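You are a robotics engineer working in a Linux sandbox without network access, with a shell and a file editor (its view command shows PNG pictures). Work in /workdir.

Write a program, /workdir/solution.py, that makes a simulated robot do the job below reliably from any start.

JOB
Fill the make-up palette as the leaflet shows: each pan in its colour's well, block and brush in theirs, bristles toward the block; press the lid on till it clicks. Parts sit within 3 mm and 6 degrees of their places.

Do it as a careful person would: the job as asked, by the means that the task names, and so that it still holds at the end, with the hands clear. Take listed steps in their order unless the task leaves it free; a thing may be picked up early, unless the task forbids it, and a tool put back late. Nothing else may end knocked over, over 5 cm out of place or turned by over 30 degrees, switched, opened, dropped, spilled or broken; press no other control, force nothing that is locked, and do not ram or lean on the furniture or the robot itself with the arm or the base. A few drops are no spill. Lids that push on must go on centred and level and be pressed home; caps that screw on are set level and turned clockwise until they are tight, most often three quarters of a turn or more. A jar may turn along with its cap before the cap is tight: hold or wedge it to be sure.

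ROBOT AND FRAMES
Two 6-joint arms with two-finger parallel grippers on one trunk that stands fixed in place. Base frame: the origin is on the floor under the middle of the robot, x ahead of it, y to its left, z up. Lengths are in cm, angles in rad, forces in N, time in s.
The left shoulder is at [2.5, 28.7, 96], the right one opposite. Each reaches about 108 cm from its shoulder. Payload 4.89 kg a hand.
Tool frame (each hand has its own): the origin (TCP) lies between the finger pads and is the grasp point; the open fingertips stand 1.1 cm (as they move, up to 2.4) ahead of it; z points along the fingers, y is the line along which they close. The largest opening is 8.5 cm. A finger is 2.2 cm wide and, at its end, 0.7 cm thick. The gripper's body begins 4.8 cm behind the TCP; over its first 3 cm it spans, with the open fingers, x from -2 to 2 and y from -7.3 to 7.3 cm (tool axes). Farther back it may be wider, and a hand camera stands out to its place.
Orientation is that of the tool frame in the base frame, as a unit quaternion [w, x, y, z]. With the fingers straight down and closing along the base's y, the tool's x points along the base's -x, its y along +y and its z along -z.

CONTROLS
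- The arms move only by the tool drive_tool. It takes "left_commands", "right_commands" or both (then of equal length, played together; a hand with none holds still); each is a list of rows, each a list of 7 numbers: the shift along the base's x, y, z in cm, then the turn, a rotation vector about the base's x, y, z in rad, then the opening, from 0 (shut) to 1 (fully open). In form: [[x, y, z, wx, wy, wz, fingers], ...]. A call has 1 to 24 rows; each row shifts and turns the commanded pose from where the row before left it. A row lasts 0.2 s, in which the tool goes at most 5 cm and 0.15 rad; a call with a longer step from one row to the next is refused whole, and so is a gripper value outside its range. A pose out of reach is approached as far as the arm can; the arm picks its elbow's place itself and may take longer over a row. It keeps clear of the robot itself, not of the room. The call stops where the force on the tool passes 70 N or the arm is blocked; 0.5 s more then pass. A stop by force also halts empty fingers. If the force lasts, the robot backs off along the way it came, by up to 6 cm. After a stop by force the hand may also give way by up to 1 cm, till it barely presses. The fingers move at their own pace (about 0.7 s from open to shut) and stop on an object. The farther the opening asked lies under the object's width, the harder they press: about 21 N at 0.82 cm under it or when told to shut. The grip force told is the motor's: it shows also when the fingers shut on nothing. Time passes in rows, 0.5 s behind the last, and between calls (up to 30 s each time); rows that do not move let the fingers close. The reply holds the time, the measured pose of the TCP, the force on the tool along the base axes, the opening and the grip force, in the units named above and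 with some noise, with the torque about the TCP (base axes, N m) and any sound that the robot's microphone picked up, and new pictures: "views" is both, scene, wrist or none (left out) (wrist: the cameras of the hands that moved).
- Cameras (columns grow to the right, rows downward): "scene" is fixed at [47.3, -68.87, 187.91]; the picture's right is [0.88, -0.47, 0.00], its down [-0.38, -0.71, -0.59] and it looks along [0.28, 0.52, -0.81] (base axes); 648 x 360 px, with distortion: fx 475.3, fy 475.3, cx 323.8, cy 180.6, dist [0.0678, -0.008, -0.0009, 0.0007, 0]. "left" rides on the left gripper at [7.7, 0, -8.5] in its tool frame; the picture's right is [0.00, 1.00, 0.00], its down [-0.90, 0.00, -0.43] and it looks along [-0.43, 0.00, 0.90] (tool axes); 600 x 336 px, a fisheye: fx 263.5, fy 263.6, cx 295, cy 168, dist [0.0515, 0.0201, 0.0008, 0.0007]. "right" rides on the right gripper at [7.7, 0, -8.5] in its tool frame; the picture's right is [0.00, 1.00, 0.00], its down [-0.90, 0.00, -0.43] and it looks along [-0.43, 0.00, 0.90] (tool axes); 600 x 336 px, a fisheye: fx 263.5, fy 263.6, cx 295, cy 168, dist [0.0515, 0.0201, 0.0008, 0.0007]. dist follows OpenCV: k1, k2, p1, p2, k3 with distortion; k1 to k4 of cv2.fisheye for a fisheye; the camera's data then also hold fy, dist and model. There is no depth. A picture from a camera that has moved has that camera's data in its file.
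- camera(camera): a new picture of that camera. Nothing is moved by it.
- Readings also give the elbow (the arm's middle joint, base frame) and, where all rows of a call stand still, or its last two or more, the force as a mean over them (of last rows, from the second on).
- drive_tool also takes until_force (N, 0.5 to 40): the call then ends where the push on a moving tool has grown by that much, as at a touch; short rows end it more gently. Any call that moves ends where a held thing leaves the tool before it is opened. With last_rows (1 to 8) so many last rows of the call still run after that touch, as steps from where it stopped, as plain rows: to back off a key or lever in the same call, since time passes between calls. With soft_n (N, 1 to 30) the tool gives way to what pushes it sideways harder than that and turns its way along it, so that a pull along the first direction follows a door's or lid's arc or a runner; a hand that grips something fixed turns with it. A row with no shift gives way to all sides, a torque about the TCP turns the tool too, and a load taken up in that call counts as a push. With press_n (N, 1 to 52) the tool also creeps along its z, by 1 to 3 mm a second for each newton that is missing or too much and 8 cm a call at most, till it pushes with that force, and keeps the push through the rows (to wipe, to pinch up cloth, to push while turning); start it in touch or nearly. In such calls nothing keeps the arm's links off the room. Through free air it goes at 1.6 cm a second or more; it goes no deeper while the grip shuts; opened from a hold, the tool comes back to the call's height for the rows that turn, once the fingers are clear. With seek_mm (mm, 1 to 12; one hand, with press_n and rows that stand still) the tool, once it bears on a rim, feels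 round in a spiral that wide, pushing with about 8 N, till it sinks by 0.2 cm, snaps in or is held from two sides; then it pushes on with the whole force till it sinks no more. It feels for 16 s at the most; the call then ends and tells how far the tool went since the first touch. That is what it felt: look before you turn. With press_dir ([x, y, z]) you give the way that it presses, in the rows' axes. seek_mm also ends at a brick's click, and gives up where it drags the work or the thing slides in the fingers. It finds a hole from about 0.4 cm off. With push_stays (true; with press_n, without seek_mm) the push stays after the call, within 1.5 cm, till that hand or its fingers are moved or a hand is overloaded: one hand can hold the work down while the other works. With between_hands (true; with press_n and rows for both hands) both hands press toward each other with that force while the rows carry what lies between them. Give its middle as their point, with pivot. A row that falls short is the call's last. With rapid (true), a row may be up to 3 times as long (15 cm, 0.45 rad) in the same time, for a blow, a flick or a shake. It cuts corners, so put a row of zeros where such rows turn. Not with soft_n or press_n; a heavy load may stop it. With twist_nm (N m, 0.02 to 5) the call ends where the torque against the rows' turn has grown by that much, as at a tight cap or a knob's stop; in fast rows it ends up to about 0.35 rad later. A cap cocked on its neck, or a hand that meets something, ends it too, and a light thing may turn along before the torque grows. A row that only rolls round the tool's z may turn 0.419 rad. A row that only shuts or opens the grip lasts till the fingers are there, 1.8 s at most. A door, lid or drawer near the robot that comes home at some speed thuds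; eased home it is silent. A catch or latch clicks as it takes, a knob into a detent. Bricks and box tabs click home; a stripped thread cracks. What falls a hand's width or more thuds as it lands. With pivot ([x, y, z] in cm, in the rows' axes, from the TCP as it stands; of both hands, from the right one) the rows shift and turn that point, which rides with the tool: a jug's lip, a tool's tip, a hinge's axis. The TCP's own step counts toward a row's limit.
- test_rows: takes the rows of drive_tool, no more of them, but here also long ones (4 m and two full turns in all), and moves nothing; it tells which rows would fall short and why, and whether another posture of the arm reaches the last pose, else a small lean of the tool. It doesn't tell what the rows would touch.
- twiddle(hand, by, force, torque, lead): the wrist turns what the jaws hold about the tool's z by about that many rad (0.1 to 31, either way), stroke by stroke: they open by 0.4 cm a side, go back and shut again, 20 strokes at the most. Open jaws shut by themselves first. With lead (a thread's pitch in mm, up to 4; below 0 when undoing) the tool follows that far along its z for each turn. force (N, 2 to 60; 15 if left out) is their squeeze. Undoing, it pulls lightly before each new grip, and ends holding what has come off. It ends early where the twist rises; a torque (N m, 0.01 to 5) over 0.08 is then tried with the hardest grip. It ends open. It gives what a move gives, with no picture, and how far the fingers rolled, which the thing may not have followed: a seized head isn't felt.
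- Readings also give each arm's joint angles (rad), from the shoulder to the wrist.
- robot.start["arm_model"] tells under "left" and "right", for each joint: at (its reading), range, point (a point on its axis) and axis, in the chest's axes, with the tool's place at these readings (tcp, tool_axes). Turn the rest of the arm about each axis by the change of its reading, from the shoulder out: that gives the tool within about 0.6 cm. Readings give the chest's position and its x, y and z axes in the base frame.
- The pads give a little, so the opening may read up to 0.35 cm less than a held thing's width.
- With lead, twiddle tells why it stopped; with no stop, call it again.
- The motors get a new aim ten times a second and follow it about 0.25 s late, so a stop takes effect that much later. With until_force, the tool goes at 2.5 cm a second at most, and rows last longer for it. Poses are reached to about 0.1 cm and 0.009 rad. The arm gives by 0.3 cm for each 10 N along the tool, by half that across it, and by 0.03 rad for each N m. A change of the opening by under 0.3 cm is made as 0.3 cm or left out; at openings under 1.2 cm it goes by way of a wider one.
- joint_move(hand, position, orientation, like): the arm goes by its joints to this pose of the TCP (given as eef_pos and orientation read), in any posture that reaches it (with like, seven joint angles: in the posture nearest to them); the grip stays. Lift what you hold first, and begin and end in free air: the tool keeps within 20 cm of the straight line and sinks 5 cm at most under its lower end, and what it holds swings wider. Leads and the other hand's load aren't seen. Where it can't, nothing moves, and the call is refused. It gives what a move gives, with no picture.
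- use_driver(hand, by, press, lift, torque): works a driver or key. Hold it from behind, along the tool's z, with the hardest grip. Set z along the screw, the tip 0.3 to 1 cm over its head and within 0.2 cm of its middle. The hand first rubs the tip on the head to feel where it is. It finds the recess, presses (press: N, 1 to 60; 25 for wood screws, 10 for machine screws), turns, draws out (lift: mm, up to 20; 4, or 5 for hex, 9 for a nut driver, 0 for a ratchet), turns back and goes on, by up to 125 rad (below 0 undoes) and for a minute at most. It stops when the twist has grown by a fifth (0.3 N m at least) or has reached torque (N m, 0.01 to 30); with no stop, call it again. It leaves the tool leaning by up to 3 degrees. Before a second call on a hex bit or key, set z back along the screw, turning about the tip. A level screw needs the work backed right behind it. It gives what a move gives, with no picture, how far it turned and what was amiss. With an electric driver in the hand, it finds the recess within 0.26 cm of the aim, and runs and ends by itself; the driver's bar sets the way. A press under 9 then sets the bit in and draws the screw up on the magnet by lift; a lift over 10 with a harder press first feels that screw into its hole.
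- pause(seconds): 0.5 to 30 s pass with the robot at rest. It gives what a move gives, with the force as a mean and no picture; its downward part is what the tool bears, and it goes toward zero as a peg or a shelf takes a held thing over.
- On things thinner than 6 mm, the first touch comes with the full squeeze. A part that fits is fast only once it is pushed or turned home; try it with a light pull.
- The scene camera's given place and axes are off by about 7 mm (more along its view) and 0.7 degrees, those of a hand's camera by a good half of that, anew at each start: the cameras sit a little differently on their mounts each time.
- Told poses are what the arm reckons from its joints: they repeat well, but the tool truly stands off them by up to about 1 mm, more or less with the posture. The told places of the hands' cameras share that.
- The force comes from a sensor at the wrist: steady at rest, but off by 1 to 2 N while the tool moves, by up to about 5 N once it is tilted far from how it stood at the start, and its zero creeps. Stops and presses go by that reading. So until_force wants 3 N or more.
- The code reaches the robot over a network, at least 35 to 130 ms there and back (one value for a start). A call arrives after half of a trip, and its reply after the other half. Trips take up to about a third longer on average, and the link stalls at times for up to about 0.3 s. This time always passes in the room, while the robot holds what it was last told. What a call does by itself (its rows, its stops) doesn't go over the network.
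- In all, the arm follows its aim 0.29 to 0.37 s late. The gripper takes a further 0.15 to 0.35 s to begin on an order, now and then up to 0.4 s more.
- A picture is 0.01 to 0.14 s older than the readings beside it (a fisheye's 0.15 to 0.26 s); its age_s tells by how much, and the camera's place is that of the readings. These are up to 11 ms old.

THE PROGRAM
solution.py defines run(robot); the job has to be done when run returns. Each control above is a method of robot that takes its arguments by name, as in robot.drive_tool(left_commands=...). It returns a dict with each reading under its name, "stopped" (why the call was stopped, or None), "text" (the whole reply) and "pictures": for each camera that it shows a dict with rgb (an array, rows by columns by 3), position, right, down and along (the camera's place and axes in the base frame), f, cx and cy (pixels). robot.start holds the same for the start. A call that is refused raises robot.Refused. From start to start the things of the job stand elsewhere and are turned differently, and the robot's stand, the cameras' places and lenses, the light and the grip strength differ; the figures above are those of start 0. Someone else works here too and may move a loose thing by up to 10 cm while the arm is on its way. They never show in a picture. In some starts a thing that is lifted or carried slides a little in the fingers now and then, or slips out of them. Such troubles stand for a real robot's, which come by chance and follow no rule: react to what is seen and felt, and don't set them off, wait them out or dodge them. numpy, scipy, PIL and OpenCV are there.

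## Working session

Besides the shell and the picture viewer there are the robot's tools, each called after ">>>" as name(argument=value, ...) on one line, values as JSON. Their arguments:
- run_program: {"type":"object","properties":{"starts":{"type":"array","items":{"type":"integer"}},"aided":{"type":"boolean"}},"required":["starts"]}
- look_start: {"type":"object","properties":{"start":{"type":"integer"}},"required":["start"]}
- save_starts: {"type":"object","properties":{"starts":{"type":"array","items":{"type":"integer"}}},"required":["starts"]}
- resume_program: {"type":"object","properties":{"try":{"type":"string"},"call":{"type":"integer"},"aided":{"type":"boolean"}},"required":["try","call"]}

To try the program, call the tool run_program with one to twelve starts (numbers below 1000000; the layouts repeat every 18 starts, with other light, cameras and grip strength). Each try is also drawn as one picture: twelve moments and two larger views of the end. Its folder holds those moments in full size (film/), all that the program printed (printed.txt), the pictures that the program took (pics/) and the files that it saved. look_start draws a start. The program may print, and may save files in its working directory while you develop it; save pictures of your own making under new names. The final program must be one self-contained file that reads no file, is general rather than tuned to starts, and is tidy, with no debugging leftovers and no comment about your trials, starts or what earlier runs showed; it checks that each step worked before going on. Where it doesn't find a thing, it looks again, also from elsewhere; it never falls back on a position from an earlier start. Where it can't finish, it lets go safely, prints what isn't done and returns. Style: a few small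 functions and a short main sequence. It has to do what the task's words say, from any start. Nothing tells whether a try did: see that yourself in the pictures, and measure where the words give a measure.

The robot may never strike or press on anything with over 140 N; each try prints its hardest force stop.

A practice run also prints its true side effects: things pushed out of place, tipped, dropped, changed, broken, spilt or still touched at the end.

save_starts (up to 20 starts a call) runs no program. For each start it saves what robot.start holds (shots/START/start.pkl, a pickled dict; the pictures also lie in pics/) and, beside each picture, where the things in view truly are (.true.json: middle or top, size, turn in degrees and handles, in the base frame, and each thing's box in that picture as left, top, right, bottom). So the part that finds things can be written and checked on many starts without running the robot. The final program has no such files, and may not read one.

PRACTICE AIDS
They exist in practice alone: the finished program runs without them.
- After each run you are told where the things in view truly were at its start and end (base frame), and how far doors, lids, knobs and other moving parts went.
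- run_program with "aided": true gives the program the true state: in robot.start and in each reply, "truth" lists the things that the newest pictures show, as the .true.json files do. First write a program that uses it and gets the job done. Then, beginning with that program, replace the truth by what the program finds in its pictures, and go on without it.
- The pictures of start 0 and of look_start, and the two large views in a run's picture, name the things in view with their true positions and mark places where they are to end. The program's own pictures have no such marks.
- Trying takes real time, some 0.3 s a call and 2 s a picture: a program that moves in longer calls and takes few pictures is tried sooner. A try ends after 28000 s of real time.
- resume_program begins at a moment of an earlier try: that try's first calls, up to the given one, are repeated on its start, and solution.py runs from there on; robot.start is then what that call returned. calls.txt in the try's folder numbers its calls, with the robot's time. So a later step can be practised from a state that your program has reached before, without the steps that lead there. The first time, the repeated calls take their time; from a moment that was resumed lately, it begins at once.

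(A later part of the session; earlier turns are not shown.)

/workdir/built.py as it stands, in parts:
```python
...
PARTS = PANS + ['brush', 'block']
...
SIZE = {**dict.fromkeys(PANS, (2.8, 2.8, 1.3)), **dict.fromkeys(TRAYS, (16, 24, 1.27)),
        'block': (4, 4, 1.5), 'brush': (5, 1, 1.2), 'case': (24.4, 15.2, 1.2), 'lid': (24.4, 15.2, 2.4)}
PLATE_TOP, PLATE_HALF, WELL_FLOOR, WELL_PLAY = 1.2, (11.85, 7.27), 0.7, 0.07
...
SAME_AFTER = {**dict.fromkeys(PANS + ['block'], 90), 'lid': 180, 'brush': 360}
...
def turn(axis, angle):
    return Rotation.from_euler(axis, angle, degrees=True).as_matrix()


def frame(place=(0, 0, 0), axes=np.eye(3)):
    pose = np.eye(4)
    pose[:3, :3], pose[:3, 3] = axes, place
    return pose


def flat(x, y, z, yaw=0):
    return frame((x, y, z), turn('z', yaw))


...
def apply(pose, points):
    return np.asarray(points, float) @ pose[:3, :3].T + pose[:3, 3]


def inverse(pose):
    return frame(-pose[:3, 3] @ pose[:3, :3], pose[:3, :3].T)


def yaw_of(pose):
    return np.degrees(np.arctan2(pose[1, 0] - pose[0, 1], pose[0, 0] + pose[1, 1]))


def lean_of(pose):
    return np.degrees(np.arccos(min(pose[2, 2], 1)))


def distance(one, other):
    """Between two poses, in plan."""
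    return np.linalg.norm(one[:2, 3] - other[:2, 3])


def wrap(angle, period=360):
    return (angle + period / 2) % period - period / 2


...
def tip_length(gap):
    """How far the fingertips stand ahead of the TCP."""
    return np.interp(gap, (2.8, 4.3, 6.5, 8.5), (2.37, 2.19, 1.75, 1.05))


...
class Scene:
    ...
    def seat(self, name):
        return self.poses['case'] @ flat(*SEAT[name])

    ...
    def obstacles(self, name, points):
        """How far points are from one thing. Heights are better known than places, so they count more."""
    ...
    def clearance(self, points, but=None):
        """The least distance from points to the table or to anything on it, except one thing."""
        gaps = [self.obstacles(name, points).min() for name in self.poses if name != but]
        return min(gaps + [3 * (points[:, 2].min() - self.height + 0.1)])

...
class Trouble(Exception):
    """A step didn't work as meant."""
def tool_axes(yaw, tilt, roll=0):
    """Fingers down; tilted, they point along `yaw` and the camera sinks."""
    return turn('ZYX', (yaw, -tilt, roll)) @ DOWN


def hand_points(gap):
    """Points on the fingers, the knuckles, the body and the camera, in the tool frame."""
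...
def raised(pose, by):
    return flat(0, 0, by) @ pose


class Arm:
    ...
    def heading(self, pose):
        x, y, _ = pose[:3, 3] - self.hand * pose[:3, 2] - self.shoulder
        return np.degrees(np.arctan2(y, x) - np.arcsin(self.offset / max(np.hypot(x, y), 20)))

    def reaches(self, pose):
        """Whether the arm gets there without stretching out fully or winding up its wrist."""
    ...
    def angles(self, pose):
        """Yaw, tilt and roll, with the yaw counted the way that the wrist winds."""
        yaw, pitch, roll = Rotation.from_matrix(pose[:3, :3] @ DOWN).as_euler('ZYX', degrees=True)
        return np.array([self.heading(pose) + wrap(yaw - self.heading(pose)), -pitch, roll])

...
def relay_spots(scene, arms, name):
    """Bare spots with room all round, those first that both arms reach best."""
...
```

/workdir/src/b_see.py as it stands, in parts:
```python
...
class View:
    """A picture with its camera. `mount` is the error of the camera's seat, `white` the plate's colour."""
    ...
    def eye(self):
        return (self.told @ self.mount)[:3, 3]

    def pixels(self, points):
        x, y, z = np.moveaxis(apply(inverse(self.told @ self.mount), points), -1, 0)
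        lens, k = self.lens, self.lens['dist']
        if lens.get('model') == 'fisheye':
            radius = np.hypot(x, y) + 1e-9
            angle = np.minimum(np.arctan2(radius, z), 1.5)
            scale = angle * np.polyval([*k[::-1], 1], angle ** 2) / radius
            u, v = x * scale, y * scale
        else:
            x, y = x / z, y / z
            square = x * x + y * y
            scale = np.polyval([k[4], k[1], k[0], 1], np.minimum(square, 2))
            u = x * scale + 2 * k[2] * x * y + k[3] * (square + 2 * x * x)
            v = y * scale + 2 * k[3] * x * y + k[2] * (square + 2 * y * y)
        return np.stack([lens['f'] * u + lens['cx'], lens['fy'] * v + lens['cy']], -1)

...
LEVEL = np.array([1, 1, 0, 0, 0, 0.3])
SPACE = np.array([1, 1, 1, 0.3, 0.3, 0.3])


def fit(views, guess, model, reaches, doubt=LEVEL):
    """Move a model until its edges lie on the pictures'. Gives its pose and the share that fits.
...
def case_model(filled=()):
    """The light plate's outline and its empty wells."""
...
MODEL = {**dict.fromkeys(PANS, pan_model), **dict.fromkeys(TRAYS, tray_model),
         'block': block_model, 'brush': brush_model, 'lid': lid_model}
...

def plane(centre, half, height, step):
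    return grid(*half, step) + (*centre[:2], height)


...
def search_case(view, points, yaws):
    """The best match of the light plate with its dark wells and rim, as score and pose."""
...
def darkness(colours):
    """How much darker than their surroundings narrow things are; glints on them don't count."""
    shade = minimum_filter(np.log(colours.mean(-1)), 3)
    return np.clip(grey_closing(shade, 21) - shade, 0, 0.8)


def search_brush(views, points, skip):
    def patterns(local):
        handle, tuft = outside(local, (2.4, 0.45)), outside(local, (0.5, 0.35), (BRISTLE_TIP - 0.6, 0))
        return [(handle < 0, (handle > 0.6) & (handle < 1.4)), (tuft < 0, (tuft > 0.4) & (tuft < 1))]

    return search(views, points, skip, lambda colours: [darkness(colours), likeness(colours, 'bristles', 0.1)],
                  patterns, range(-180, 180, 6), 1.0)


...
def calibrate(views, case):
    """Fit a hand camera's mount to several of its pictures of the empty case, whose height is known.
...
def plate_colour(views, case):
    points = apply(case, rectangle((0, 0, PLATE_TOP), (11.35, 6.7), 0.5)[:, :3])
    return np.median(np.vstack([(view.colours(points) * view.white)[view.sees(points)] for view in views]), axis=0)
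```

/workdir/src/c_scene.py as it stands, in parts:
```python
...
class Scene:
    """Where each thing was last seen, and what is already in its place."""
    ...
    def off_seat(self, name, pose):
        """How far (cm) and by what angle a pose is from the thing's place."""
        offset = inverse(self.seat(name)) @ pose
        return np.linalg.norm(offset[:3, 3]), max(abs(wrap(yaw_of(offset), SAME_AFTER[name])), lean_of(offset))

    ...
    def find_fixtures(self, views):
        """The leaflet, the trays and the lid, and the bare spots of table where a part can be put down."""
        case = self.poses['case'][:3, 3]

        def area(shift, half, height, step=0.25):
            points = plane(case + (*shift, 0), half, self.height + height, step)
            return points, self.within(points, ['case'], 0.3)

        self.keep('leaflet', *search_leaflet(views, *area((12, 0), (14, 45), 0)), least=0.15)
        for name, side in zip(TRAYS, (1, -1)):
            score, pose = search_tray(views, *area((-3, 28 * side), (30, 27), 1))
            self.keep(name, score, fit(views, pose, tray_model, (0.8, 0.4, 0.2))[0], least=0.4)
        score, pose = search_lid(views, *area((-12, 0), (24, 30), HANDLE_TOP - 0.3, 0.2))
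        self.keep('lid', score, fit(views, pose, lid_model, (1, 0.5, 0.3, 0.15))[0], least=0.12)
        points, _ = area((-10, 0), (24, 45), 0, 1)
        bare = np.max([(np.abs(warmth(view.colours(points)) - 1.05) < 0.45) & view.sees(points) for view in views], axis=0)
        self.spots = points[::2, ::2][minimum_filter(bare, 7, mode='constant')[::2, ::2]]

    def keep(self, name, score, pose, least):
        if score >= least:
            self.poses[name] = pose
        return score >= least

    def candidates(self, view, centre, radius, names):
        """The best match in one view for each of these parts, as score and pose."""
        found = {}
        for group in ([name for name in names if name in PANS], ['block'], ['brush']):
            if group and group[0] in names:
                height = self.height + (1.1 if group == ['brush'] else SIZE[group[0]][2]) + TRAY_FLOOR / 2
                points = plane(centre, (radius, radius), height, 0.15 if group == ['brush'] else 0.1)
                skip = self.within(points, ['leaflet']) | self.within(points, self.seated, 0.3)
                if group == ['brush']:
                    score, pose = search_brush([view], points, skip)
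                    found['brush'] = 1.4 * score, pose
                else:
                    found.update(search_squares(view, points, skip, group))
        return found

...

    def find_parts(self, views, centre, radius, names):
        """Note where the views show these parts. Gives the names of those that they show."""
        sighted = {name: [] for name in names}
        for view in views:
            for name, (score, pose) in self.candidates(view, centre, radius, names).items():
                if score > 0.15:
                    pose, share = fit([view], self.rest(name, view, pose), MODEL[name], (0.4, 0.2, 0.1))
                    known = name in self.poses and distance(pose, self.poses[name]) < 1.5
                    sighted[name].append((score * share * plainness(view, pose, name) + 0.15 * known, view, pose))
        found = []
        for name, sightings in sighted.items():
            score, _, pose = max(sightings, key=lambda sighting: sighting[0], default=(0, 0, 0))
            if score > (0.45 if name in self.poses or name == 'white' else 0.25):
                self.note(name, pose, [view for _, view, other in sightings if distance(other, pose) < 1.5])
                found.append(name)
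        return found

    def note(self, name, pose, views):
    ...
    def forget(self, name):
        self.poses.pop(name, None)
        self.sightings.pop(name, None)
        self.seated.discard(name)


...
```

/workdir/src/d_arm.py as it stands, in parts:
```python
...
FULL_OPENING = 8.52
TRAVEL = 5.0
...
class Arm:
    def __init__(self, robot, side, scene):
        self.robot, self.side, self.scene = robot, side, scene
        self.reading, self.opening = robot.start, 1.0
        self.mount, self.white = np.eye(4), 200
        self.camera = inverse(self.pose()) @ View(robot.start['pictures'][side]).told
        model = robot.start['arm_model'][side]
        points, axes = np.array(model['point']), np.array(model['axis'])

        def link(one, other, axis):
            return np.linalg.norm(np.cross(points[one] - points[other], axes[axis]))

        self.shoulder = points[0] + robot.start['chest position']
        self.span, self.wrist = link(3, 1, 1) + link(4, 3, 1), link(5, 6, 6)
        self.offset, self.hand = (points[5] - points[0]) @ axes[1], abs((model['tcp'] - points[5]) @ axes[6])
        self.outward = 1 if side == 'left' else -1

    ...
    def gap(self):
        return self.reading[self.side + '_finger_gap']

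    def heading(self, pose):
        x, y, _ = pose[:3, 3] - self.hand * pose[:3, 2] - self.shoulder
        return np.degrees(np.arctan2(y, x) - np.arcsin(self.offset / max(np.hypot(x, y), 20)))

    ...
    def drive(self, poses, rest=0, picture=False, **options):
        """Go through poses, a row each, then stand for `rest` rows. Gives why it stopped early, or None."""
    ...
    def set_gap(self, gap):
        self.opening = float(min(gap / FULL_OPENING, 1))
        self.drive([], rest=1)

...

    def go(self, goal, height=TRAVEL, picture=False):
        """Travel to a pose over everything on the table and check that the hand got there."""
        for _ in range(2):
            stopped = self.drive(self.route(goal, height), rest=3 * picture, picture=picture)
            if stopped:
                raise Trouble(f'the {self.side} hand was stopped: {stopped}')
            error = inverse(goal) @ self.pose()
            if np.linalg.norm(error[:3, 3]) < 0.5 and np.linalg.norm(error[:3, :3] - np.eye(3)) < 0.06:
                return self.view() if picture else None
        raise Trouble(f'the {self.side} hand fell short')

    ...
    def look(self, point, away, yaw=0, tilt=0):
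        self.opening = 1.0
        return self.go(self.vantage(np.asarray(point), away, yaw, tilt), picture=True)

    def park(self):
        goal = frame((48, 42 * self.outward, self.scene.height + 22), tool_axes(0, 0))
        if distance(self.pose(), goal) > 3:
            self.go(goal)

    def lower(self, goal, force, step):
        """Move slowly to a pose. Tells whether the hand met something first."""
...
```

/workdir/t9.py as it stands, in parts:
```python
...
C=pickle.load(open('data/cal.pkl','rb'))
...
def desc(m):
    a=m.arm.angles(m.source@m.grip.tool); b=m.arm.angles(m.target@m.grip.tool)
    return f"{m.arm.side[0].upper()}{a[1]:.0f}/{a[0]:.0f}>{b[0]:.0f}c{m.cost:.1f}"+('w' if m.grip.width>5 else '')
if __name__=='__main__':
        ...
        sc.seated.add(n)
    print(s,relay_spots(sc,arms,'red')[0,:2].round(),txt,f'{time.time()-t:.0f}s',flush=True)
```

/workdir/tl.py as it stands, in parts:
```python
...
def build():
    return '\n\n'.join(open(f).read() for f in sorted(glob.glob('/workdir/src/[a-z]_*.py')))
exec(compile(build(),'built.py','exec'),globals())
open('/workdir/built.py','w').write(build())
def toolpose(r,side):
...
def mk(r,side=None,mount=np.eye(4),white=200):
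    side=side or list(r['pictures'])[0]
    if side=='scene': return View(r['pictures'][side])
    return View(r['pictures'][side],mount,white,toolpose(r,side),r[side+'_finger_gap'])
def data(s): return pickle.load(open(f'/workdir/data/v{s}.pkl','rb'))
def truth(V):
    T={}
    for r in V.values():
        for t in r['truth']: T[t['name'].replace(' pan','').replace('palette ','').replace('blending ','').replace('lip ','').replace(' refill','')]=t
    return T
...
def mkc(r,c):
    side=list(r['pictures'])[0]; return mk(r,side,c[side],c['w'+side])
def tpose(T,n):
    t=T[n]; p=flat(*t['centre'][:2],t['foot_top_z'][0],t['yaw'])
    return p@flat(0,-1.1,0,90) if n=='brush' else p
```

```bash
cd /workdir && cat > src/e_plan.py <<'EOF'
# ------------------------------------------------------------------- planning

# `tool` is the tool in the thing's frame once it is held, `skew` how the thing turns as the fingers shut.
Grip = namedtuple('Grip', 'tool skew width opening cost')
Stance = namedtuple('Stance', 'cost arm grip pose')
Move = namedtuple('Move', 'cost arm grip source target final')
HOVER = 3.2


def make_grips(yaw, centre, height, width, cost, twist=0, roll=0):
    """One way to hold a thing, at all tilts. The fingertips' lowest corner is at `height`."""
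    spread = width / np.cos(np.radians(twist)) + 2.2 * abs(np.tan(np.radians(twist))) + 0.02 * abs(roll)
    height += (spread / 2 + 0.7) * abs(np.sin(np.radians(roll)))
    skew = frame((*centre, 0.6), turn('ZX', (twist, roll))) @ flat(-centre[0], -centre[1], -0.6)
    for tilt, play in itertools.product(range(0, 41, 5), (0.9, 0.5)):
        axes, corner = tool_axes(0, tilt), np.array([0.026 * tilt - 1.1, 0, height])
        tool = flat(*centre, 0, yaw) @ frame(corner - axes @ (1.1, 0, tip_length(width)), axes)
        strain = 0.02 * tilt + 0.05 * max(tilt - 20, 0) + 1.5 * (play < 0.8) + 0.06 * abs(twist) + 0.15 * abs(roll)
        yield Grip(tool, skew, width, spread + play, cost + strain)


def grips(name, final):
    """The ways to hold a thing, easiest first; with `final`, those fit to set it into its place."""
    width = SIZE[name][1]
    if name == 'lid':
        ways = [(0, (0, 0), 2.6, 2 * HANDLE_HALF[1], 0)]
    elif name == 'brush' and final:
        ways = [(yaw, (0.43, 0), 0.2, width, 0) for yaw in (0, 180)]
    elif name == 'brush':
        ways = [(yaw, (along, 0), 0.2, width, 0.3 * abs(along), twist, roll) for yaw in (0, 180)
                for along in (-1.3, 0, 1.3) for twist in (-35, -20, 0, 20, 35) for roll in (-15, 0, 15)]
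        ways += [(yaw, (0, 0), 0.9, width, 3) for yaw in (0, 180)]
        ways += [(yaw, (1.1, aside), 0.2, BRISTLE_TIP + 2.5, 6) for yaw in (90, -90) for aside in (-0.5, 0, 0.5)]
    elif final:
        ways = [(0, (0, 0), 0.58, width, 0), (0, (0, 0), 0.95, width, 4 if name in PANS else 1.5)]
    else:
        ways = [(0, (along, 0), height, width, 2 * abs(along) + 4 * (height > 0.9), twist)
                for along in (-0.7, 0, 0.7) for height in (0.3, 0.95) for twist in (-20, 0, 20)]
    return sorted((grip for way in ways for grip in make_grips(*way)), key=lambda grip: grip.cost)


def variants(name, pose):
    return [pose @ flat(0, 0, 0, yaw) for yaw in range(0, 360, SAME_AFTER[name])]


def cheapest(options):
    return min(filter(None, options), key=lambda option: option.cost, default=None)


def stance(arm, name, pose, grip, taking, banned=()):
    """How the arm best takes the thing at a pose with this grip, or lets it go there."""
    options = []
    for variant in variants(name, pose):
        tool = variant @ grip.skew @ grip.tool if taking else variant @ grip.tool
        tried = any(np.abs(tool - other).max() < 0.2 for other in banned)
        if not tried and arm.reaches(tool) and arm.reaches(raised(tool, HOVER)):
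            room = arm.scene.clearance(apply(tool, hand_points(grip.opening if taking else grip.width + 0.5)), but=name)
            if room > 0.05:
                winding = abs(arm.angles(tool)[0] - arm.heading(tool)) / 200
                options.append(Stance(6 * max(0.5 - room, 0) + winding, arm, grip, variant))
    return cheapest(options)


def direct(name, pose, endings, banned=()):
    """The best single move from a pose into the thing's place."""
    best = None
    for end in endings:
        if not best or end.cost + end.grip.cost < best.cost:
            start = stance(end.arm, name, pose, end.grip, True, banned)
            if start:
                move = Move(end.grip.cost + start.cost + end.cost, end.arm, end.grip, start.pose, end.pose, True)
                best = cheapest([best, move])
    return best


def bare_spot(arms, name):
    """A spot of table with room all round that both arms reach well."""
    scene = arms[0].scene
    room = np.min([scene.obstacles(other, scene.spots) for other in scene.poses if other != name], axis=0)
    stretch = np.max([np.linalg.norm(scene.spots[:, :2] - arm.shoulder[:2], axis=1) for arm in arms], axis=0)
    return scene.spots[np.argmin(stretch + 12 * np.maximum(6 - room, 0))]


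def relay(arms, name, endings, banned):
    """The best move to a bare spot from where a second move ends in the thing's place."""
    scene, best = arms[0].scene, None
    stops = [flat(*bare_spot(arms, name), yaw_of(scene.seat(name)) + yaw) for yaw in range(0, SAME_AFTER[name], 30)]
    onward = [1.5 + getattr(direct(name, stop, endings), 'cost', 20) for stop in stops]
    for grip, arm in itertools.product(grips(name, False), arms):
        if best and grip.cost + min(onward) > best.cost:
            break
        start = stance(arm, name, scene.poses[name], grip, True, banned)
        for stop, later in zip(stops, onward):
            end = start and stance(arm, name, stop, grip, False)
            if end:
                best = cheapest([best, Move(grip.cost + start.cost + end.cost + later, arm, grip, start.pose, end.pose, False)])
    return best


def plan(arms, name, banned):
    """The next move of a thing: into its place, or to a spot from where that is easier."""
    scene = arms[0].scene
    endings = [end for grip in grips(name, True) for arm in arms if (end := stance(arm, name, scene.seat(name), grip, False))]
    best = direct(name, scene.poses[name], endings, banned) if lean_of(scene.poses[name]) < 12 else None
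    easiest = min((end.cost + end.grip.cost for end in endings), default=0)
    if name != 'lid' and (not best or best.cost > easiest + 2):
        best = cheapest([best, relay(arms, name, endings, banned)])
    if not best:
        raise Trouble(f'no way to take the {name}')
    return best
EOF
python3 - <<'EOF'
s=open('/workdir/t9.py').read()
s=s.replace("a=m.arm.angles(m.source@m.grip.tool)","a=m.arm.angles(m.source@m.grip.skew@m.grip.tool)").replace("+('w' if m.grip.width>5 else '')","+('w' if m.grip.width>5 else '')+(f'[tw{yaw_of(m.grip.skew):.0f} ro{lean_of(m.grip.skew):.0f}]' if not np.allclose(m.grip.skew,np.eye(4)) else '')").replace("relay_spots(sc,arms,'red')[0,:2]","bare_spot(arms,'red')[:2]")
open('/workdir/t9.py','w').write(s)
EOF
(python3 t9.py 2 3 4 5 6 > tmp/t9a.txt 2>&1 &  python3 t9.py 10 11 12 15 9 > tmp/t9b.txt 2>&1; wait); cat tmp/t9a.txt tmp/t9b.txt
```

```text
2 [62. -1.]  bla:L-0/-13>-1c0.2 bro:R15/92>89c1.6 bei:L0/92>-91c0.8 whi:R15/-81>89c1.1 pin:L0/-10>-1c0.1 red:L25/-66>-1c3.0 ora:R10/-1>-1c0.6 yel:L5/3>-1c0.5 pur:L0/-1>-1c0.2 blu:L5/-37>-1c0.7 tea:L10/33>-1c0.7 gre:R25/59>-1c1.4 bru:R5/50>29c2.5,L-0/-151>-1c0.6 blo:L30/11>-1c3.5 lid:L0/-87>-91c0.8 4s
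3 [63.  0.]  bla:L5/44>-3c0.3 bro:R0/64>57c2.4,L5/-33>-3c0.5 bei:L0/8>-3c0.4 whi:L-0/13>-3c0.5 pin:L0/-10>-3c0.1 red:L-0/9>-3c0.4 ora:L25/-45>-3c1.1 yel:L30/19>-3c4.0 pur:L0/-1>-3c0.2 blu:L-0/12>-3c0.4 tea:L0/1>-3c0.3 gre:R20/30>27c2.5,L0/-63>-3c0.5 bru:R24/43>27c8.5[tw-35 ro15],L0/-153>-3c0.7 blo:L10/-0>-3c2.5 lid:L0/-83>-93c0.8 7s
4 [64. -1.]  bla:L25/-49>2c2.9 bro:L51/-3>-28c4.6,L0/-28>2c0.3 bei:L0/0>2c0.4 whi:L20/13>2c0.9 pin:L0/-10>2c0.1 red:L0/92>2c0.7 ora:L5/-23>2c0.4 yel:L15/139>2c2.4 pur:L5/-2>2c0.3 blu:L15/99>2c1.1 tea:L0/1>2c0.4 gre:R35/17>32c3.5,L-0/-58>2c0.5 bru:R5/-6>32c2.5,L-0/-148>2c0.7 blo:L0/5>2c1.0 lid:L0/-90>-88c0.8 8s
5 [69. -1.]  bla:L20/-13>4c0.6 bro:L30/-15>4c1.6 bei:L20/32>4c0.9 whi:L25/-71>4c1.3 pin:L15/-10>4c0.5 red:L5/9>4c0.5 ora:L20/20>4c1.0 yel:L0/2>4c0.4 pur:L0/-1>4c0.2 blu:L-0/12>4c0.4 tea:L0/-30>4c0.5 gre:L35/11>4c2.0 bru:R10/110>154c5.6[tw0 ro15],L20/-26>4c0.5 blo:L30/-13>4c2.8 lid:L10/-94>-86c1.0 2s
6 [65. -7.]  bla:L10/-13>-1c0.4 bro:R30/74>-1c2.0 bei:L20/142>-1c2.1 whi:L10/-77>-1c0.8 pin:R5/-10>-1c0.3 red:L-0/9>-1c0.4 ora:R20/34>-1c1.0 yel:L0/-57>-1c0.7 pur:R0/-1>-1c0.2 blu:L-0/12>-1c0.4 tea:L0/1>-1c0.4 gre:R15/-2>-1c0.8 bru:R34/88>29c7.7[tw-20 ro15],L-0/-151>-1c0.7 blo:L15/-27>-1c1.5 lid:L0/-88>-91c0.7 4s
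10 [64. -7.]  bla:L20/45>-4c1.2 bro:L15/-76>-4c0.8 bei:L0/59>-4c0.5 whi:L0/-73>-4c0.5 pin:L0/-6>-4c0.1 red:L-0/9>-4c0.3 ora:L25/-76>-4c2.0 yel:L0/62>-4c0.5 pur:L0/3>-4c0.2 blu:L15/-14>-4c0.8 tea:L-0/-27>-4c0.5 gre:L25/-24>-4c1.1 bru:L20/-10>116c2.9,L0/-64>-4c0.2 blo:L5/6>-4c1.1 lid:L0/-94>-94c0.8 3s
11 [64. -1.]  bla:L-0/-12>0c0.2 bro:L0/-76>0c0.5 bei:L0/41>0c0.4 whi:L20/-59>0c0.9 pin:L0/-10>0c0.1 red:L-0/9>0c0.3 ora:L20/-12>0c0.9 yel:L0/94>0c0.7 pur:L0/-1>0c0.1 blu:L25/16>0c1.4 tea:L0/-6>0c0.4 gre:L20/6>0c0.9 bru:R29/45>0c8.1[tw-35 ro15],L0/0>0c0.2 blo:L15/-13>0c1.4 lid:L0/-91>-90c0.8 4s
12 [65. -1.]  bla:L0/-78>-2c0.5 bro:R0/20>58c2.1,L-0/-32>-2c0.4 bei:L0/80>-2c0.7 whi:L-0/13>-2c0.5 pin:L0/-10>-2c0.1 red:L-0/9>-2c0.4 ora:L20/7>-2c0.9 yel:L0/19>-2c0.3 pur:L0/-1>-2c0.2 blu:L0/5>-2c0.6 tea:L0/1>-2c0.3 gre:L30/-74>-2c1.7 bru:R20/5>-2c8.5w,R0/88>-2c0.5 blo:L5/6>-2c1.1 lid:L0/-89>-92c0.8 4s
15 [64. -0.]  bla:L-0/-13>3c0.2 bro:L10/3>3c0.7 bei:L0/54>3c0.5 whi:L0/-98>3c0.7 pin:L0/-10>3c0.1 red:L0/-30>3c0.5 ora:R0/77>33c3.8,L0/-57>3c0.5 yel:L15/66>3c0.8 pur:L0/-1>3c0.2 blu:L-0/12>3c0.3 tea:L0/91>3c0.7 gre:R30/41>33c3.3,L0/-57>3c0.5 bru:R5/67>33c2.6,L0/-147>3c0.7 blo:L30/-2>3c2.9 lid:L0/-86>-87c0.8 5s
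9 [66.  1.]  bla:L25/-13>-3c0.9 bro:R0/28>57c2.6,L20/-33>-3c0.8 bei:L15/0>-3c0.7 whi:R0/-88>57c4.0[tw-20 ro0],L15/-33>-3c0.6 pin:L20/-10>-3c0.6 red:L10/9>-3c0.6 ora:R35/-19>-3c2.1 yel:L20/-49>-3c1.1 pur:R10/-1>-3c0.4 blu:L15/-95>-3c3.7 tea:L0/-77>-3c0.7 gre:R35/11>-3c1.9 bru:R25/84>-3c1.3 blo:L30/6>-3c2.7 lid:L25/-88>-93c1.6 5s
```

```bash
cd /workdir && python3 - <<'EOF'
p='src/d_arm.py'; s=open(p).read()
s=s.replace('''        self.reading, self.opening = robot.start, 1.0
''','''        self.reading, self.opening, self.partner = robot.start, 1.0, None
''')
s=s.replace('''    def go(self, goal, height=TRAVEL, picture=False):
        """Travel to a pose over everything on the table and check that the hand got there."""
        for _ in range(2):
''','''    def go(self, goal, height=TRAVEL, picture=False):
        self.partner.park()
        return self.travel(goal, height, picture)

    def travel(self, goal, height=TRAVEL, picture=False):
        """Go to a pose over everything on the table and check that the hand got there."""
        for _ in range(2):
''')
s=s.replace('''            self.go(goal)

    def lower''','''            self.travel(goal)

    def lower''')
s=s.replace('''        raise Trouble(f'the {self.side} hand fell short')''','''            log('short', self.side, mstr(error), self.angles(goal).round(), goal[:3, 3].round(1))  # dev
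        raise Trouble(f'the {self.side} hand fell short')''')
open(p,'w').write(s)
p='src/c_scene.py'; s=open(p).read()
s=s.replace("(14, 45), 0)), least=0.15)","(14, 45), 0)), least=0.25)")
s=s.replace('''    def keep(self, name, score, pose, least):
''','''    def keep(self, name, score, pose, least):
        log('keep', name, f'{score:.2f}', pstr(pose), terr(name, pose))  # dev
''')
s=s.replace('''                found.append(name)
''','''                found.append(name)
            log(' part', name, f'{score:.2f}', *((pstr(self.poses[name]), terr(name, self.poses[name])) if name in found else ('-',)))  # dev
''')
open(p,'w').write(s)
EOF
cat > src/f_steps.py <<'EOF'
# ---------------------------------------------------------------------- looking

def middle(pose):
    return pose[:3, 3].copy()


def locate_case(robot, arm):
    """Find the case from afar, then from close by."""
    scene = arm.scene
    table = plane((85, 5), (30, 45), scene.height + PLATE_TOP, 0.3)
    score, pose = search_case(View(robot.start['pictures']['scene']), table, range(-180, 180, 3))
    for centre in [middle(pose)] * int(score > 0.45) + [(80, y, scene.height) for y in (10, -10, 30)]:
        view = arm.look(centre, 26)
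        score, pose = search_case(view, plane(centre, (26, 26), scene.height + PLATE_TOP, 0.25), range(-180, 180, 3))
        pose, share = fit([view], pose, case_model(), (0.8, 0.5, 0.3, 0.2), SPACE)
        log('case', f'{score:.2f} {share:.2f}', pstr(pose), terr('case', pose))  # dev
        if share > 0.7:
            scene.poses['case'] = flat(*middle(pose), yaw_of(pose))
            scene.height = pose[2, 3]
            return
    raise Trouble('the case is not to be seen')


def feel_height(arm):
    """Touch the case's plate between its wells, which tells the table's height."""
    scene = arm.scene
    spot = apply(scene.poses['case'], (-2.8, 2.2 * np.sign(np.sin(np.radians(yaw_of(scene.poses['case'])))), PLATE_TOP))
    tools = [flat(*spot) @ grip.tool for grip in make_grips(0, (0, 0), 0, 0, 0)]
    tool = next((tool for tool in tools if arm.reaches(raised(tool, HOVER))), tools[-1])
    arm.opening = 0.0
    arm.go(raised(tool, 2))
    if not arm.lower(raised(tool, -2), 3, 0.15):
        raise Trouble('the case was not felt')
    arm.drive([], rest=2)
    scene.height = apply(arm.pose(), hand_points(0))[:, 2].min() - PLATE_TOP
    log('height', scene.height, arm.angles(tool).round(), arm.reading[arm.side + '_contact_force'])  # dev
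    scene.poses['case'][2, 3] = scene.height
    arm.drive([raised(arm.pose(), 3)])


def tune_camera(arm):
    """Learn how the hand's camera sits, and the colour of the light, from pictures of the empty case."""
    scene, views = arm.scene, []
    for yaw, tilt in ((-50, 0), (0, 25), (50, 0), (25, 15), (-25, 15), (0, 0)):
        views.append(arm.look(middle(scene.poses['case']), 20, yaw * -arm.outward, tilt))
        if len(views) >= 3:
            mount, case, agreeing = calibrate(views, scene.poses['case'])
            log('mount', arm.side, mstr(mount), pstr(case), terr('case', case), agreeing)  # dev
            if agreeing >= 3:
                arm.mount, arm.white, scene.poses['case'] = mount, plate_colour(views, case), case
                return
    raise Trouble(f'the {arm.side} camera could not be tuned')


def overlook(arm, shift=(0, 0)):
    """Two pictures of this arm's side of the table."""
    case = middle(arm.scene.poses['case'])
    return [arm.look(case + (ahead + shift[0], (27 + shift[1]) * arm.outward, 0), 27) for ahead in (5, -12)]


def take_stock(scene, views):
    """Note all that is still loose on the table."""
    loose = [name for name in PARTS if name not in scene.seated]
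    for name in loose:
        scene.forget(name)
    scene.find_fixtures(views)
    scene.find_parts(views, middle(scene.poses['case']) - (5, 0, 0), (28, 55), loose)


def follow_case(scene, view):
    """Refit the case to a picture. Tells whether it still stands where it stood."""
    pose, share = fit([view], scene.poses['case'], case_model(scene.seated), (0.4, 0.2, 0.1))
    log(' case', f'{share:.2f}', mstr(inverse(scene.poses['case']) @ pose), terr('case', pose))  # dev
    if share > 0.5:
        scene.poses['case'] = pose
    return share > 0.5


def survey(arms, shift=(0, 0)):
    """Look over the whole table anew."""
    scene, arm = arms[0].scene, arms[0]
    view = arm.look(middle(scene.poses['case']), 26)
    if not follow_case(scene, view):
        around = plane(middle(scene.poses['case']), (28, 28), scene.height + PLATE_TOP, 0.25)
        scene.poses['case'] = search_case(view, around, yaw_of(scene.poses['case']) + np.arange(-44, 45, 2))[1]
        view = arm.look(middle(scene.poses['case']), 26)
        scene.poses['case'] = fit([view], scene.poses['case'], case_model(scene.seated), (1, 0.6))[0]
        if not follow_case(scene, view):
            raise Trouble('the case is not to be seen')
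    take_stock(scene, [view] + [view for arm in arms for view in overlook(arm, shift)])


def set_up(robot, arms):
    locate_case(robot, arms[1])
    feel_height(arms[1])
    views = []
    for arm in arms[::-1]:
        tune_camera(arm)
        views += overlook(arm)
    take_stock(arms[0].scene, views)


# ------------------------------------------------------------ taking and placing

def nearest(name, pose, other):
    """Of the poses that look alike, the one most like another."""
    return min(variants(name, pose), key=lambda variant: np.abs(variant - other)[:3, :3].sum())


def aim(move, name):
    """Hover over the thing and look at it closely. Gives its pose, or None if the grip no longer fits."""
    arm, grip, scene = move.arm, move.grip, move.arm.scene
    arm.opening = min(grip.opening / FULL_OPENING, 1)
    view = arm.go(raised(move.source @ grip.skew @ grip.tool, HOVER), picture=True)
    if name == 'lid':
        pose, share = fit([view], move.source, lid_model, (0.6, 0.3, 0.15))
        seen = scene.keep(name, share, pose, 0.5)
    else:
        near = [other for other in scene.poses.keys() & PARTS - scene.seated if distance(scene.poses[other], move.source) < 6]
        seen = name in scene.find_parts([view], middle(move.source), (10, 10), sorted(near))
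    if not seen:
        scene.forget(name)
        raise Trouble(f'the {name} is not where it was')
    source = nearest(name, scene.poses[name], move.source)
    room = scene.clearance(apply(source @ grip.skew @ grip.tool, hand_points(grip.opening)), but=name)
    log(' aim', mstr(inverse(move.source) @ source), f'room {room:.2f}')  # dev
    return source if room > 0 and np.abs(source - move.source).max() < 0.8 and (source - move.source)[:3, :3].max() < 0.2 else None


def take(move, name, source, banned):
    """Go down round the thing, shut the fingers and lift it. Gives its pose in the tool's frame."""
    arm, grip = move.arm, move.grip
    tool = source @ grip.skew @ grip.tool
    arm.drive(arm.line(arm.pose(), raised(tool, 1.5), 1), rest=1)
    arm.lower(tool, 4, 0.25)
    log(' down', mstr(inverse(tool) @ arm.pose()), arm.reading['stopped'], arm.reading[arm.side + '_contact_force'])  # dev
    if arm.pose()[2, 3] < tool[2, 3] + 0.25:
        arm.set_gap(grip.width - (0.35 if name == 'block' else 0.9))
        log(' gap', arm.gap(), arm.reading[arm.side + '_finger_force'], arm.reading[arm.side + '_contact_force'])  # dev
        if arm.holds(grip.width):
            held = inverse(grip.tool)
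            shift = (inverse(arm.pose()) @ source @ grip.skew)[:3, 3]
            held[[0, 2], 3] = shift[[0, 2]]
            return held
        arm.set_gap(grip.opening)
    banned.append(tool)
    arm.drive([raised(arm.pose(), HOVER)])
    raise Trouble(f'the fingers did not get round the {name}')


def in_hand(view, name, held):
    """The thing's pose in the tool's frame; it may have slid along the pads or turned between them."""
    pose, share = fit([view], view.tool @ held, MODEL[name], (0.5, 0.3, 0.15, 0.1), IN_FINGERS)
    log(' held', f'{share:.2f}', mstr(inverse(view.tool @ held) @ pose), terr(name, pose), 'gap', view.gap)  # dev
    return inverse(view.tool) @ pose if share > 0.5 else held


def set_down(move, name, held):
    """Carry the thing over its target, look, and lower it. Gives its pose in the tool's frame and in the room."""
    arm, scene, target = move.arm, move.arm.scene, move.target
    for _ in range(4):
        view = arm.go(raised(target @ inverse(held), HOVER), TRAVEL + 1.5 * (name == 'lid'), picture=True)
        if not arm.holds(move.grip.width):
            raise Trouble(f'the {name} slipped out')
        if move.final:
            if not follow_case(scene, view):
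                raise Trouble('the case is not where it was')
            target = nearest(name, scene.seat(name), target)
        held = in_hand(view, name, held)
        tool = target @ inverse(held)
        arm.drive(arm.line(arm.pose(), raised(tool, 1.2), 1), rest=1)
        log(' above', mstr(inverse(target) @ arm.pose() @ held))  # dev
        arm.lower(raised(tool, -0.4), 4, 0.12)
        short = (arm.pose() @ held)[2, 3] - target[2, 3]
        log(' in', mstr(inverse(target) @ arm.pose() @ held), arm.reading['stopped'], arm.reading[arm.side + '_contact_force'])  # dev
        if name == 'lid':
            arm.lower(raised(arm.pose(), -2), 25, 0.15)
            log(' press', mstr(inverse(target) @ arm.pose() @ held), arm.reading['text'][-500:])  # dev
            return target
        if short < 0.2 or not move.final:
            return target
    raise Trouble(f'the {name} does not go in')


def let_go(arm, grip):
    arm.set_gap(grip.width + 0.5)
    arm.drive(arm.line(arm.pose(), raised(arm.pose(), HOVER), 1.2), rest=3, picture=True)
    return arm.view()


def put_back(move, name, held, source):
    """Lay the thing down where it was taken from."""
    arm = move.arm
    if arm.holds(move.grip.width):
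        tool = source @ move.grip.skew @ inverse(held)
        arm.go(raised(tool, HOVER))
        arm.lower(raised(tool, -0.3), 4, 0.2)
    let_go(arm, move.grip)


def sits(scene, view, name):
    """Whether a picture shows the thing in its place."""
    pose, share = fit([view], scene.seat(name), MODEL[name], (0.3, 0.15, 0.1))
    off, angle = scene.off_seat(name, pose)
    free, q = fit([view], pose, MODEL[name], (0.15, 0.1), SPACE)  # dev
    log(' sits', name, f'{share:.2f} {off:.2f} {angle:.1f}', f'free {q:.2f}', mstr(inverse(scene.seat(name)) @ free), terr(name, scene.seat(name)))  # dev
    return share > 0.5 and off < 0.25 and angle < 5


def shift(arms, name, banned):
    """Make the thing's next move."""
    scene = arms[0].scene
    move = plan(arms, name, banned)
    log('MOVE', name, desc(move))  # dev
    source = aim(move, name)
    if source is None:
        return
    held = take(move, name, source, banned)
    scene.forget(name)
    try:
        target = set_down(move, name, held)
    except Trouble:
        put_back(move, name, held, source)
        raise
    view = let_go(move.arm, move.grip)
    if not move.final:
        scene.poses[name] = target
    elif sits(scene, view, name):
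        scene.poses[name] = target
        scene.seated.add(name)
    else:
        raise Trouble(f'the {name} does not sit in its place')


def fill(arms):
    scene, banned, tries = arms[0].scene, {name: [] for name in PARTS + ['lid']}, dict.fromkeys(PARTS + ['lid'], 0)
    for _ in range(40):
        todo = [name for name in PARTS if name not in scene.seated] or ['lid']
        name = min(todo, key=lambda name: tries[name])
        if 'lid' in scene.seated or tries[name] >= 3:
            return
        try:
            if name not in scene.poses:
                survey(arms)
            if name not in scene.poses:
                raise Trouble(f'the {name} is not to be seen')
            shift(arms, name, banned[name])
        except Trouble as trouble:
            log('TROUBLE', trouble)  # dev
            tries[name] += 1


def run(robot):
    robot = Recorder(robot)  # dev
    scene = Scene()
    arms = [Arm(robot, side, scene) for side in ('left', 'right')]
    arms[0].partner, arms[1].partner = arms[1], arms[0]
    try:
        set_up(robot, arms)
        fill(arms)
    except (Trouble, robot.Refused) as trouble:
        print(f'Stopped: {trouble}.')
    except Exception:  # dev
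        log(traceback.format_exc())  # dev
    for arm in arms:
        arm.park()
    undone = [name for name in PARTS + ['lid'] if name not in scene.seated]
    print('Not in place: ' + ', '.join(undone) if undone else 'The palette is filled and shut.')
EOF
python3 - <<'EOF'
p='/workdir/src/d_arm.py'; s=open(p).read()
s=s.replace('''    def heading(self, pose):''','''    def holds(self, width):
        return width - 0.45 < self.gap() < width + 0.25 and self.reading[self.side + '_finger_force'] > 1

    def heading(self, pose):''')
open(p,'w').write(s)
p='/workdir/src/b_see.py'; s=open(p).read()
s=s.replace('''SPACE = np.array([1, 1, 1, 0.3, 0.3, 0.3])
''','''SPACE = np.array([1, 1, 1, 0.3, 0.3, 0.3])
IN_FINGERS = np.array([0.2, 0.03, 0.05, 0.003, 0.02, 0.003])
''')
open(p,'w').write(s)
p='/workdir/src/c_scene.py'; s=open(p).read()
s=s.replace("def candidates(self, view, centre, radius, names)","def candidates(self, view, centre, half, names)").replace("plane(centre, (radius, radius), height","plane(centre, half, height")
s=s.replace("def find_parts(self, views, centre, radius, names)","def find_parts(self, views, centre, half, names)").replace("self.candidates(view, centre, radius, names)","self.candidates(view, centre, half, names)")
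open(p,'w').write(s)
EOF
cat > src/dev.py <<'EOF'
import pickle, traceback
DEV = {'t': 0, 'n': 0, 'truth': {}, 'out': []}
np.set_printoptions(suppress=True, linewidth=200)
def mstr(m): return f"{m[:3,3].round(2)} {np.degrees(Rotation.from_matrix(m[:3,:3]).as_rotvec()).round(1)}"
def pstr(p): return f"{p[:3,3].round(2)} yaw {yaw_of(p):.1f} lean {lean_of(p):.0f}"
def log(*a):
    line = f"{DEV['n']:3d} {DEV['t']:4.0f}s " + ' '.join(map(str, a))
    if DEV.get('live'): open('log.txt', 'a').write(line + '\n')
    elif not DEV.get('quiet'): print(line)
def desc(m):
    a = m.arm.angles(m.source @ m.grip.skew @ m.grip.tool); b = m.arm.angles(m.target @ m.grip.tool)
    return f"{m.arm.side[0].upper()}{a[1]:.0f}/{a[0]:.0f}>{b[0]:.0f}c{m.cost:.1f}" + ('w' if m.grip.width > 5 else '') + (f'[tw{yaw_of(m.grip.skew):.0f} ro{lean_of(m.grip.skew):.0f}]' if not np.allclose(m.grip.skew, np.eye(4)) else '') + ('' if m.final else ' relay')
def terr(name, pose):
    t = DEV['truth'].get(name)
    if not t or name == 'leaflet': return ''
    mid = apply(pose, (1.1 * (name == 'brush'), 0, 0 if name in ('lid', 'case') else SIZE[name][2] / 2))
    e = mid - t['centre']
    if name in ('lid', 'case'): e[2] = pose[2, 3] - t['foot_top_z'][0]
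    return f"E{e.round(2)} {wrap(yaw_of(pose) - t['yaw'] - 90 * (name == 'brush'), SAME_AFTER.get(name, 180)):.0f}" + (f" tilt{t['tilt']}" if t['tilt'] else '')
class Recorder:
    def __init__(s, robot):
        s.robot, s.start, s.Refused = robot, robot.start, robot.Refused
        DEV['live'] = not hasattr(robot, 'replay')
        s.note('start', {}, robot.start)
    def note(s, name, kw, r):
        DEV['t'] = r.get('time_s', DEV['t'])
        for t in r.get('truth') or []:
            DEV['truth'][t['name'].replace(' pan', '').replace('palette ', '').replace('blending ', '').replace('lip ', '').replace(' refill', '')] = t
        if DEV['live']:
            slim = {**r, 'pictures': {k: {**p, 'rgb': None} for k, p in (r.get('pictures') or {}).items()}}
            pickle.dump((name, kw, slim), open('calls.pkl', 'ab'))
    def __getattr__(s, name):
        def call(**kw):
            r = getattr(s.robot, name)(**kw); DEV['n'] += 1; s.note(name, kw, r)
            if r.get('heard'): log('HEARD', r['heard'])
            return r
        return call
EOF
python3 - <<'EOF'
p='/workdir/tl.py'; s=open(p).read()
s=s.replace("""    return '\\n\\n'.join(open(f).read() for f in sorted(glob.glob('/workdir/src/[a-z]_*.py')))""","""    return '\\n\\n'.join(open(f).read() for f in sorted(glob.glob('/workdir/src/[a-z]_*.py'))+['/workdir/src/dev.py'])""")
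open(p,'w').write(s)
open('/workdir/mk.py','w').write('''import sys,glob,re
src='\\n\\n'.join(open(f).read() for f in sorted(glob.glob('/workdir/src/[a-z]_*.py')))
if 'final' in sys.argv: src=''.join(l for l in src.splitlines(True) if not l.rstrip().endswith('# dev'))
else: src+='\\n\\n'+open('/workdir/src/dev.py').read()
compile(src,'solution.py','exec'); open('/workdir/solution.py','w').write(src); print(len(src.splitlines()),'lines')
''')
EOF
cat > t14.py <<'EOF'
from t9 import *
for s in map(int,sys.argv[1:] or range(18)):
    V=data(s); T=truth(V); c=C[s]; sc=Scene(); sc.poses['case']=c['case']; DEV['truth']=T
    S=[mkc(V[k],c) for k in ('sL0','sL1','sR0','sR1')]
    DEV['quiet']=len(sys.argv)!=2; t=time.time()
    take_stock(sc,S)
    print(s,f'{time.time()-t:.0f}s',[(n,terr(n,sc.poses[n]) if n in sc.poses else None) for n in PARTS+['lid'] if n not in sc.poses or distance(sc.poses[n],tpose(T,n))>.5 or abs(sc.poses[n][2,3]-tpose(T,n)[2,3])>.2 or lean_of(sc.poses[n])>1],flush=True)
EOF
python3 t14.py 0
```

```text
  0    0s keep leaflet 0.51 [104.97   7.21  74.  ] yaw 0.00 lean 0.0 
  0    0s keep left tray 0.72 [88.42 31.57 74.  ] yaw -89.93 lean 0.0 
  0    0s keep right tray 0.77 [ 88.69 -17.41  74.  ] yaw -89.65 lean 0.0 
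  0    0s keep lid 0.38 [73.66  7.82 74.  ] yaw -92.45 lean 0.0 E[-0.24  0.12  0.  ] 1
  0    0s  part black 0.82 [91.87 34.86 74.4 ] yaw -12.93 lean 0.0 E[-0.03  0.06  0.05] 0
  0    0s  part brown 0.68 [ 79.73 -29.91  74.  ] yaw 7.86 lean 0.0 E[ 0.33 -0.01  0.05] 1
  0    0s  part beige 0.71 [81.09 44.16 74.  ] yaw -20.18 lean 0.0 E[-0.11 -0.04  0.05] 1
  0    0s  part white 0.85 [ 84.88 -30.21  74.  ] yaw -35.67 lean 0.0 E[0.28 0.19 0.05] 0
  0    0s  part pink 0.69 [ 86.12 -14.04  74.4 ] yaw -8.79 lean 0.0 E[0.02 0.16 0.05] 1
  0    0s  part red 0.79 [90.1  28.77 74.4 ] yaw 9.46 lean 0.0 E[-0.1   0.07  0.05] -1
  0    0s  part orange 0.52 [ 90.28 -30.37  74.  ] yaw 7.51 lean 0.0 E[ 0.38 -0.07  0.05] 1
  0    0s  part yellow 0.69 [78.9  36.56 74.4 ] yaw -12.39 lean 0.0 E[-0.1   0.06  0.05] 1
  0    0s  part purple 0.79 [ 80.38 -14.06  74.4 ] yaw 1.31 lean 0.0 E[0.08 0.14 0.05] 2
  0    0s  part blue 0.68 [75.57 41.96 74.  ] yaw 4.82 lean 0.0 E[-0.13  0.06  0.05] -0
  0    0s  part teal 0.76 [84.89 28.19 74.4 ] yaw 9.24 lean 0.0 E[-0.11  0.09  0.05] 0
  0    0s  part green 0.77 [ 91.15 -14.63  74.4 ] yaw -18.96 lean 0.0 E[0.15 0.27 0.05] 1
  0    0s  part brush 0.76 [ 96.81 -18.26  74.4 ] yaw 84.96 lean 0.0 E[0.11 0.14 0.  ] 1
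  0    0s  part block 0.70 [97.04 27.2  74.4 ] yaw -35.06 lean 0.0 E[-0.16  0.1   0.05] -0
0 64s []
```

```bash
cd /workdir && python3 -m cProfile -s cumtime t14.py 0 2>&1 | grep -A32 "Ordered by" | cut -c1-150
```

```text
   Ordered by: cumulative time

   ncalls  tottime  percall  cumtime  percall filename:lineno(function)
    538/1    0.007    0.000   64.943   64.943 {built-in method builtins.exec}
        1    0.000    0.000   64.943   64.943 t14.py:1(<module>)
        1    0.000    0.000   64.020   64.020 built.py:994(take_stock)
        1    0.006    0.006   55.410   55.410 built.py:611(find_parts)
        4    0.013    0.003   52.311   13.078 built.py:590(candidates)
        8    0.437    0.055   45.283    5.660 built.py:344(search)
     2529    0.017    0.000   43.981    0.017 built.py:367(<genexpr>)
     1686    0.439    0.000   43.603    0.026 built.py:359(mean)
     5058    0.022    0.000   43.164    0.009 built.py:360(<genexpr>)
     3372   43.143    0.013   43.143    0.013 {filter2D}
        4    0.000    0.000   37.560    9.390 built.py:424(search_brush)
        8    0.316    0.040   14.441    1.805 built.py:456(search_squares)
      120    0.752    0.006   10.185    0.085 built.py:443(squareness)
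        1    0.000    0.000    8.610    8.610 built.py:566(find_fixtures)
    35349    4.675    0.000    4.675    0.000 {method 'reduce' of 'numpy.ufunc' objects}
       57    0.006    0.000    3.885    0.068 built.py:256(fit)
     8862    0.456    0.000    3.448    0.000 _linalg.py:2623(norm)
        1    0.000    0.000    2.987    2.987 built.py:433(search_lid)
      179    0.004    0.000    2.864    0.016 _util.py:684(inner)
      179    0.014    0.000    2.860    0.016 least_squares.py:266(least_squares)
        1    0.000    0.000    2.733    2.733 built.py:406(search_leaflet)
      179    0.002    0.000    2.499    0.014 trf.py:113(trf)
      179    0.045    0.000    2.495    0.014 trf.py:415(trf_no_bounds)
    20109    0.953    0.000    2.316    0.000 built.py:137(pixels)
     1590    0.038    0.000    2.108    0.001 _numdiff.py:278(approx_derivative)
      496    2.097    0.004    2.097    0.004 {blur}
    12721    0.019    0.000    2.036    0.000 _differentiable_functions.py:413(__call__)
        2    0.001    0.000    2.005    1.003 built.py:398(search_tray)
    12721    0.010    0.000    2.004    0.000 least_squares.py:262(__call__)
    12721    0.021    0.000    1.994    0.000 built.py:272(<lambda>)
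```

```bash
cd /workdir && python3 - <<'EOF'
p='/workdir/src/c_scene.py'; s=open(p).read()
s=s.replace("def candidates(self, view, centre, half, names)","def candidates(self, view, half, names)").replace("plane(centre, half, height, 0.15 if","plane(view.spot(height), half, height, 0.2 if")
s=s.replace("def find_parts(self, views, centre, half, names)","def find_parts(self, views, half, names)").replace("self.candidates(view, centre, half, names)","self.candidates(view, half, names)")
s=s.replace('''"""Note where the views show these parts. Gives the names of those that they show."""''','''"""Note where the views show these parts, up to `half` from their middles. Gives those that they show."""''')
open(p,'w').write(s)
p='/workdir/src/b_see.py'; s=open(p).read()
s=s.replace('''    def pixels(self, points):''','''    def spot(self, height):
        """The point at this height that the camera looks at."""
        return self.eye() + self.told[:3, 2] * (height - self.eye()[2]) / self.told[2, 2]

    def pixels(self, points):''')
s=s.replace("patterns, range(-180, 180, 6), 1.0)","patterns, range(-180, 180, 8), 1.0)").replace("grey_closing(shade, 21) - shade, 0, 0.8)","grey_closing(shade, 17) - shade, 0, 0.8)")
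open(p,'w').write(s)
p='/workdir/src/f_steps.py'; s=open(p).read()
s=s.replace("scene.find_parts(views, middle(scene.poses['case']) - (5, 0, 0), (28, 55), loose)","scene.find_parts(views, (20, 29), loose)")
s=s.replace("scene.find_parts([view], middle(move.source), (10, 10), sorted(near))","scene.find_parts([view], (11, 11), sorted(near))")
open(p,'w').write(s)
p='/workdir/tl.py'; s=open(p).read()
s='\n'.join(l for l in s.split('\n') if not l.startswith('def mstr') and not l.startswith('def pstr'))
open(p,'w').write(s)
EOF
(OMP_NUM_THREADS=1 python3 t14.py 0 1 2 3 4 5 6 7 8 > tmp/a.txt 2>&1 & OMP_NUM_THREADS=1 python3 t14.py 9 10 11 12 13 14 15 16 17 > tmp/b.txt 2>&1; wait); cat tmp/a.txt tmp/b.txt
```

```text
0 19s []
1 20s [('white', 'E[ 7.97 23.91  0.85] 44')]
2 20s []
3 19s [('white', None), ('orange', 'E[ 0.37 -0.36  0.05] 1')]
4 19s [('brown', 'E[ 0.13  0.02 -0.07] 1 tilt31')]
5 20s [('brown', 'E[0.89 0.62 0.05] 2'), ('white', 'E[ 4.71 27.34  0.85] -38'), ('pink', 'E[0.4  0.77 0.05] 3'), ('orange', 'E[0.63 0.58 0.05] 1'), ('purple', 'E[0.44 0.61 0.05] 3'), ('green', 'E[0.39 0.45 0.05] 2'), ('brush', None)]
6 20s []
7 20s [('white', 'E[0.34 0.51 0.05] 1'), ('green', 'E[0.06 0.6  0.05] 1'), ('brush', None)]
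8 20s [('white', 'E[-0.46 -0.3   0.05] -0'), ('orange', 'E[-0.62 -0.08  0.05] -2')]
9 20s []
10 21s [('brown', 'E[-0.33 -0.57  0.05] -1'), ('orange', 'E[-0.19 -0.55  0.05] -1')]
11 20s [('white', None)]
12 20s [('white', None), ('pink', 'E[-0.03 -0.52  0.05] -0'), ('orange', 'E[ 0.03 -0.56  0.05] 0')]
13 19s []
14 19s [('block', None)]
15 20s [('white', None)]
16 20s [('brown', 'E[-0.53 -0.09  0.05] -2'), ('white', None), ('pink', 'E[-0.49 -0.1   0.05] -1'), ('orange', 'E[-0.53 -0.08  0.05] 0'), ('brush', 'E[-0.52 -0.01  0.  ] -1')]
17 20s []
```

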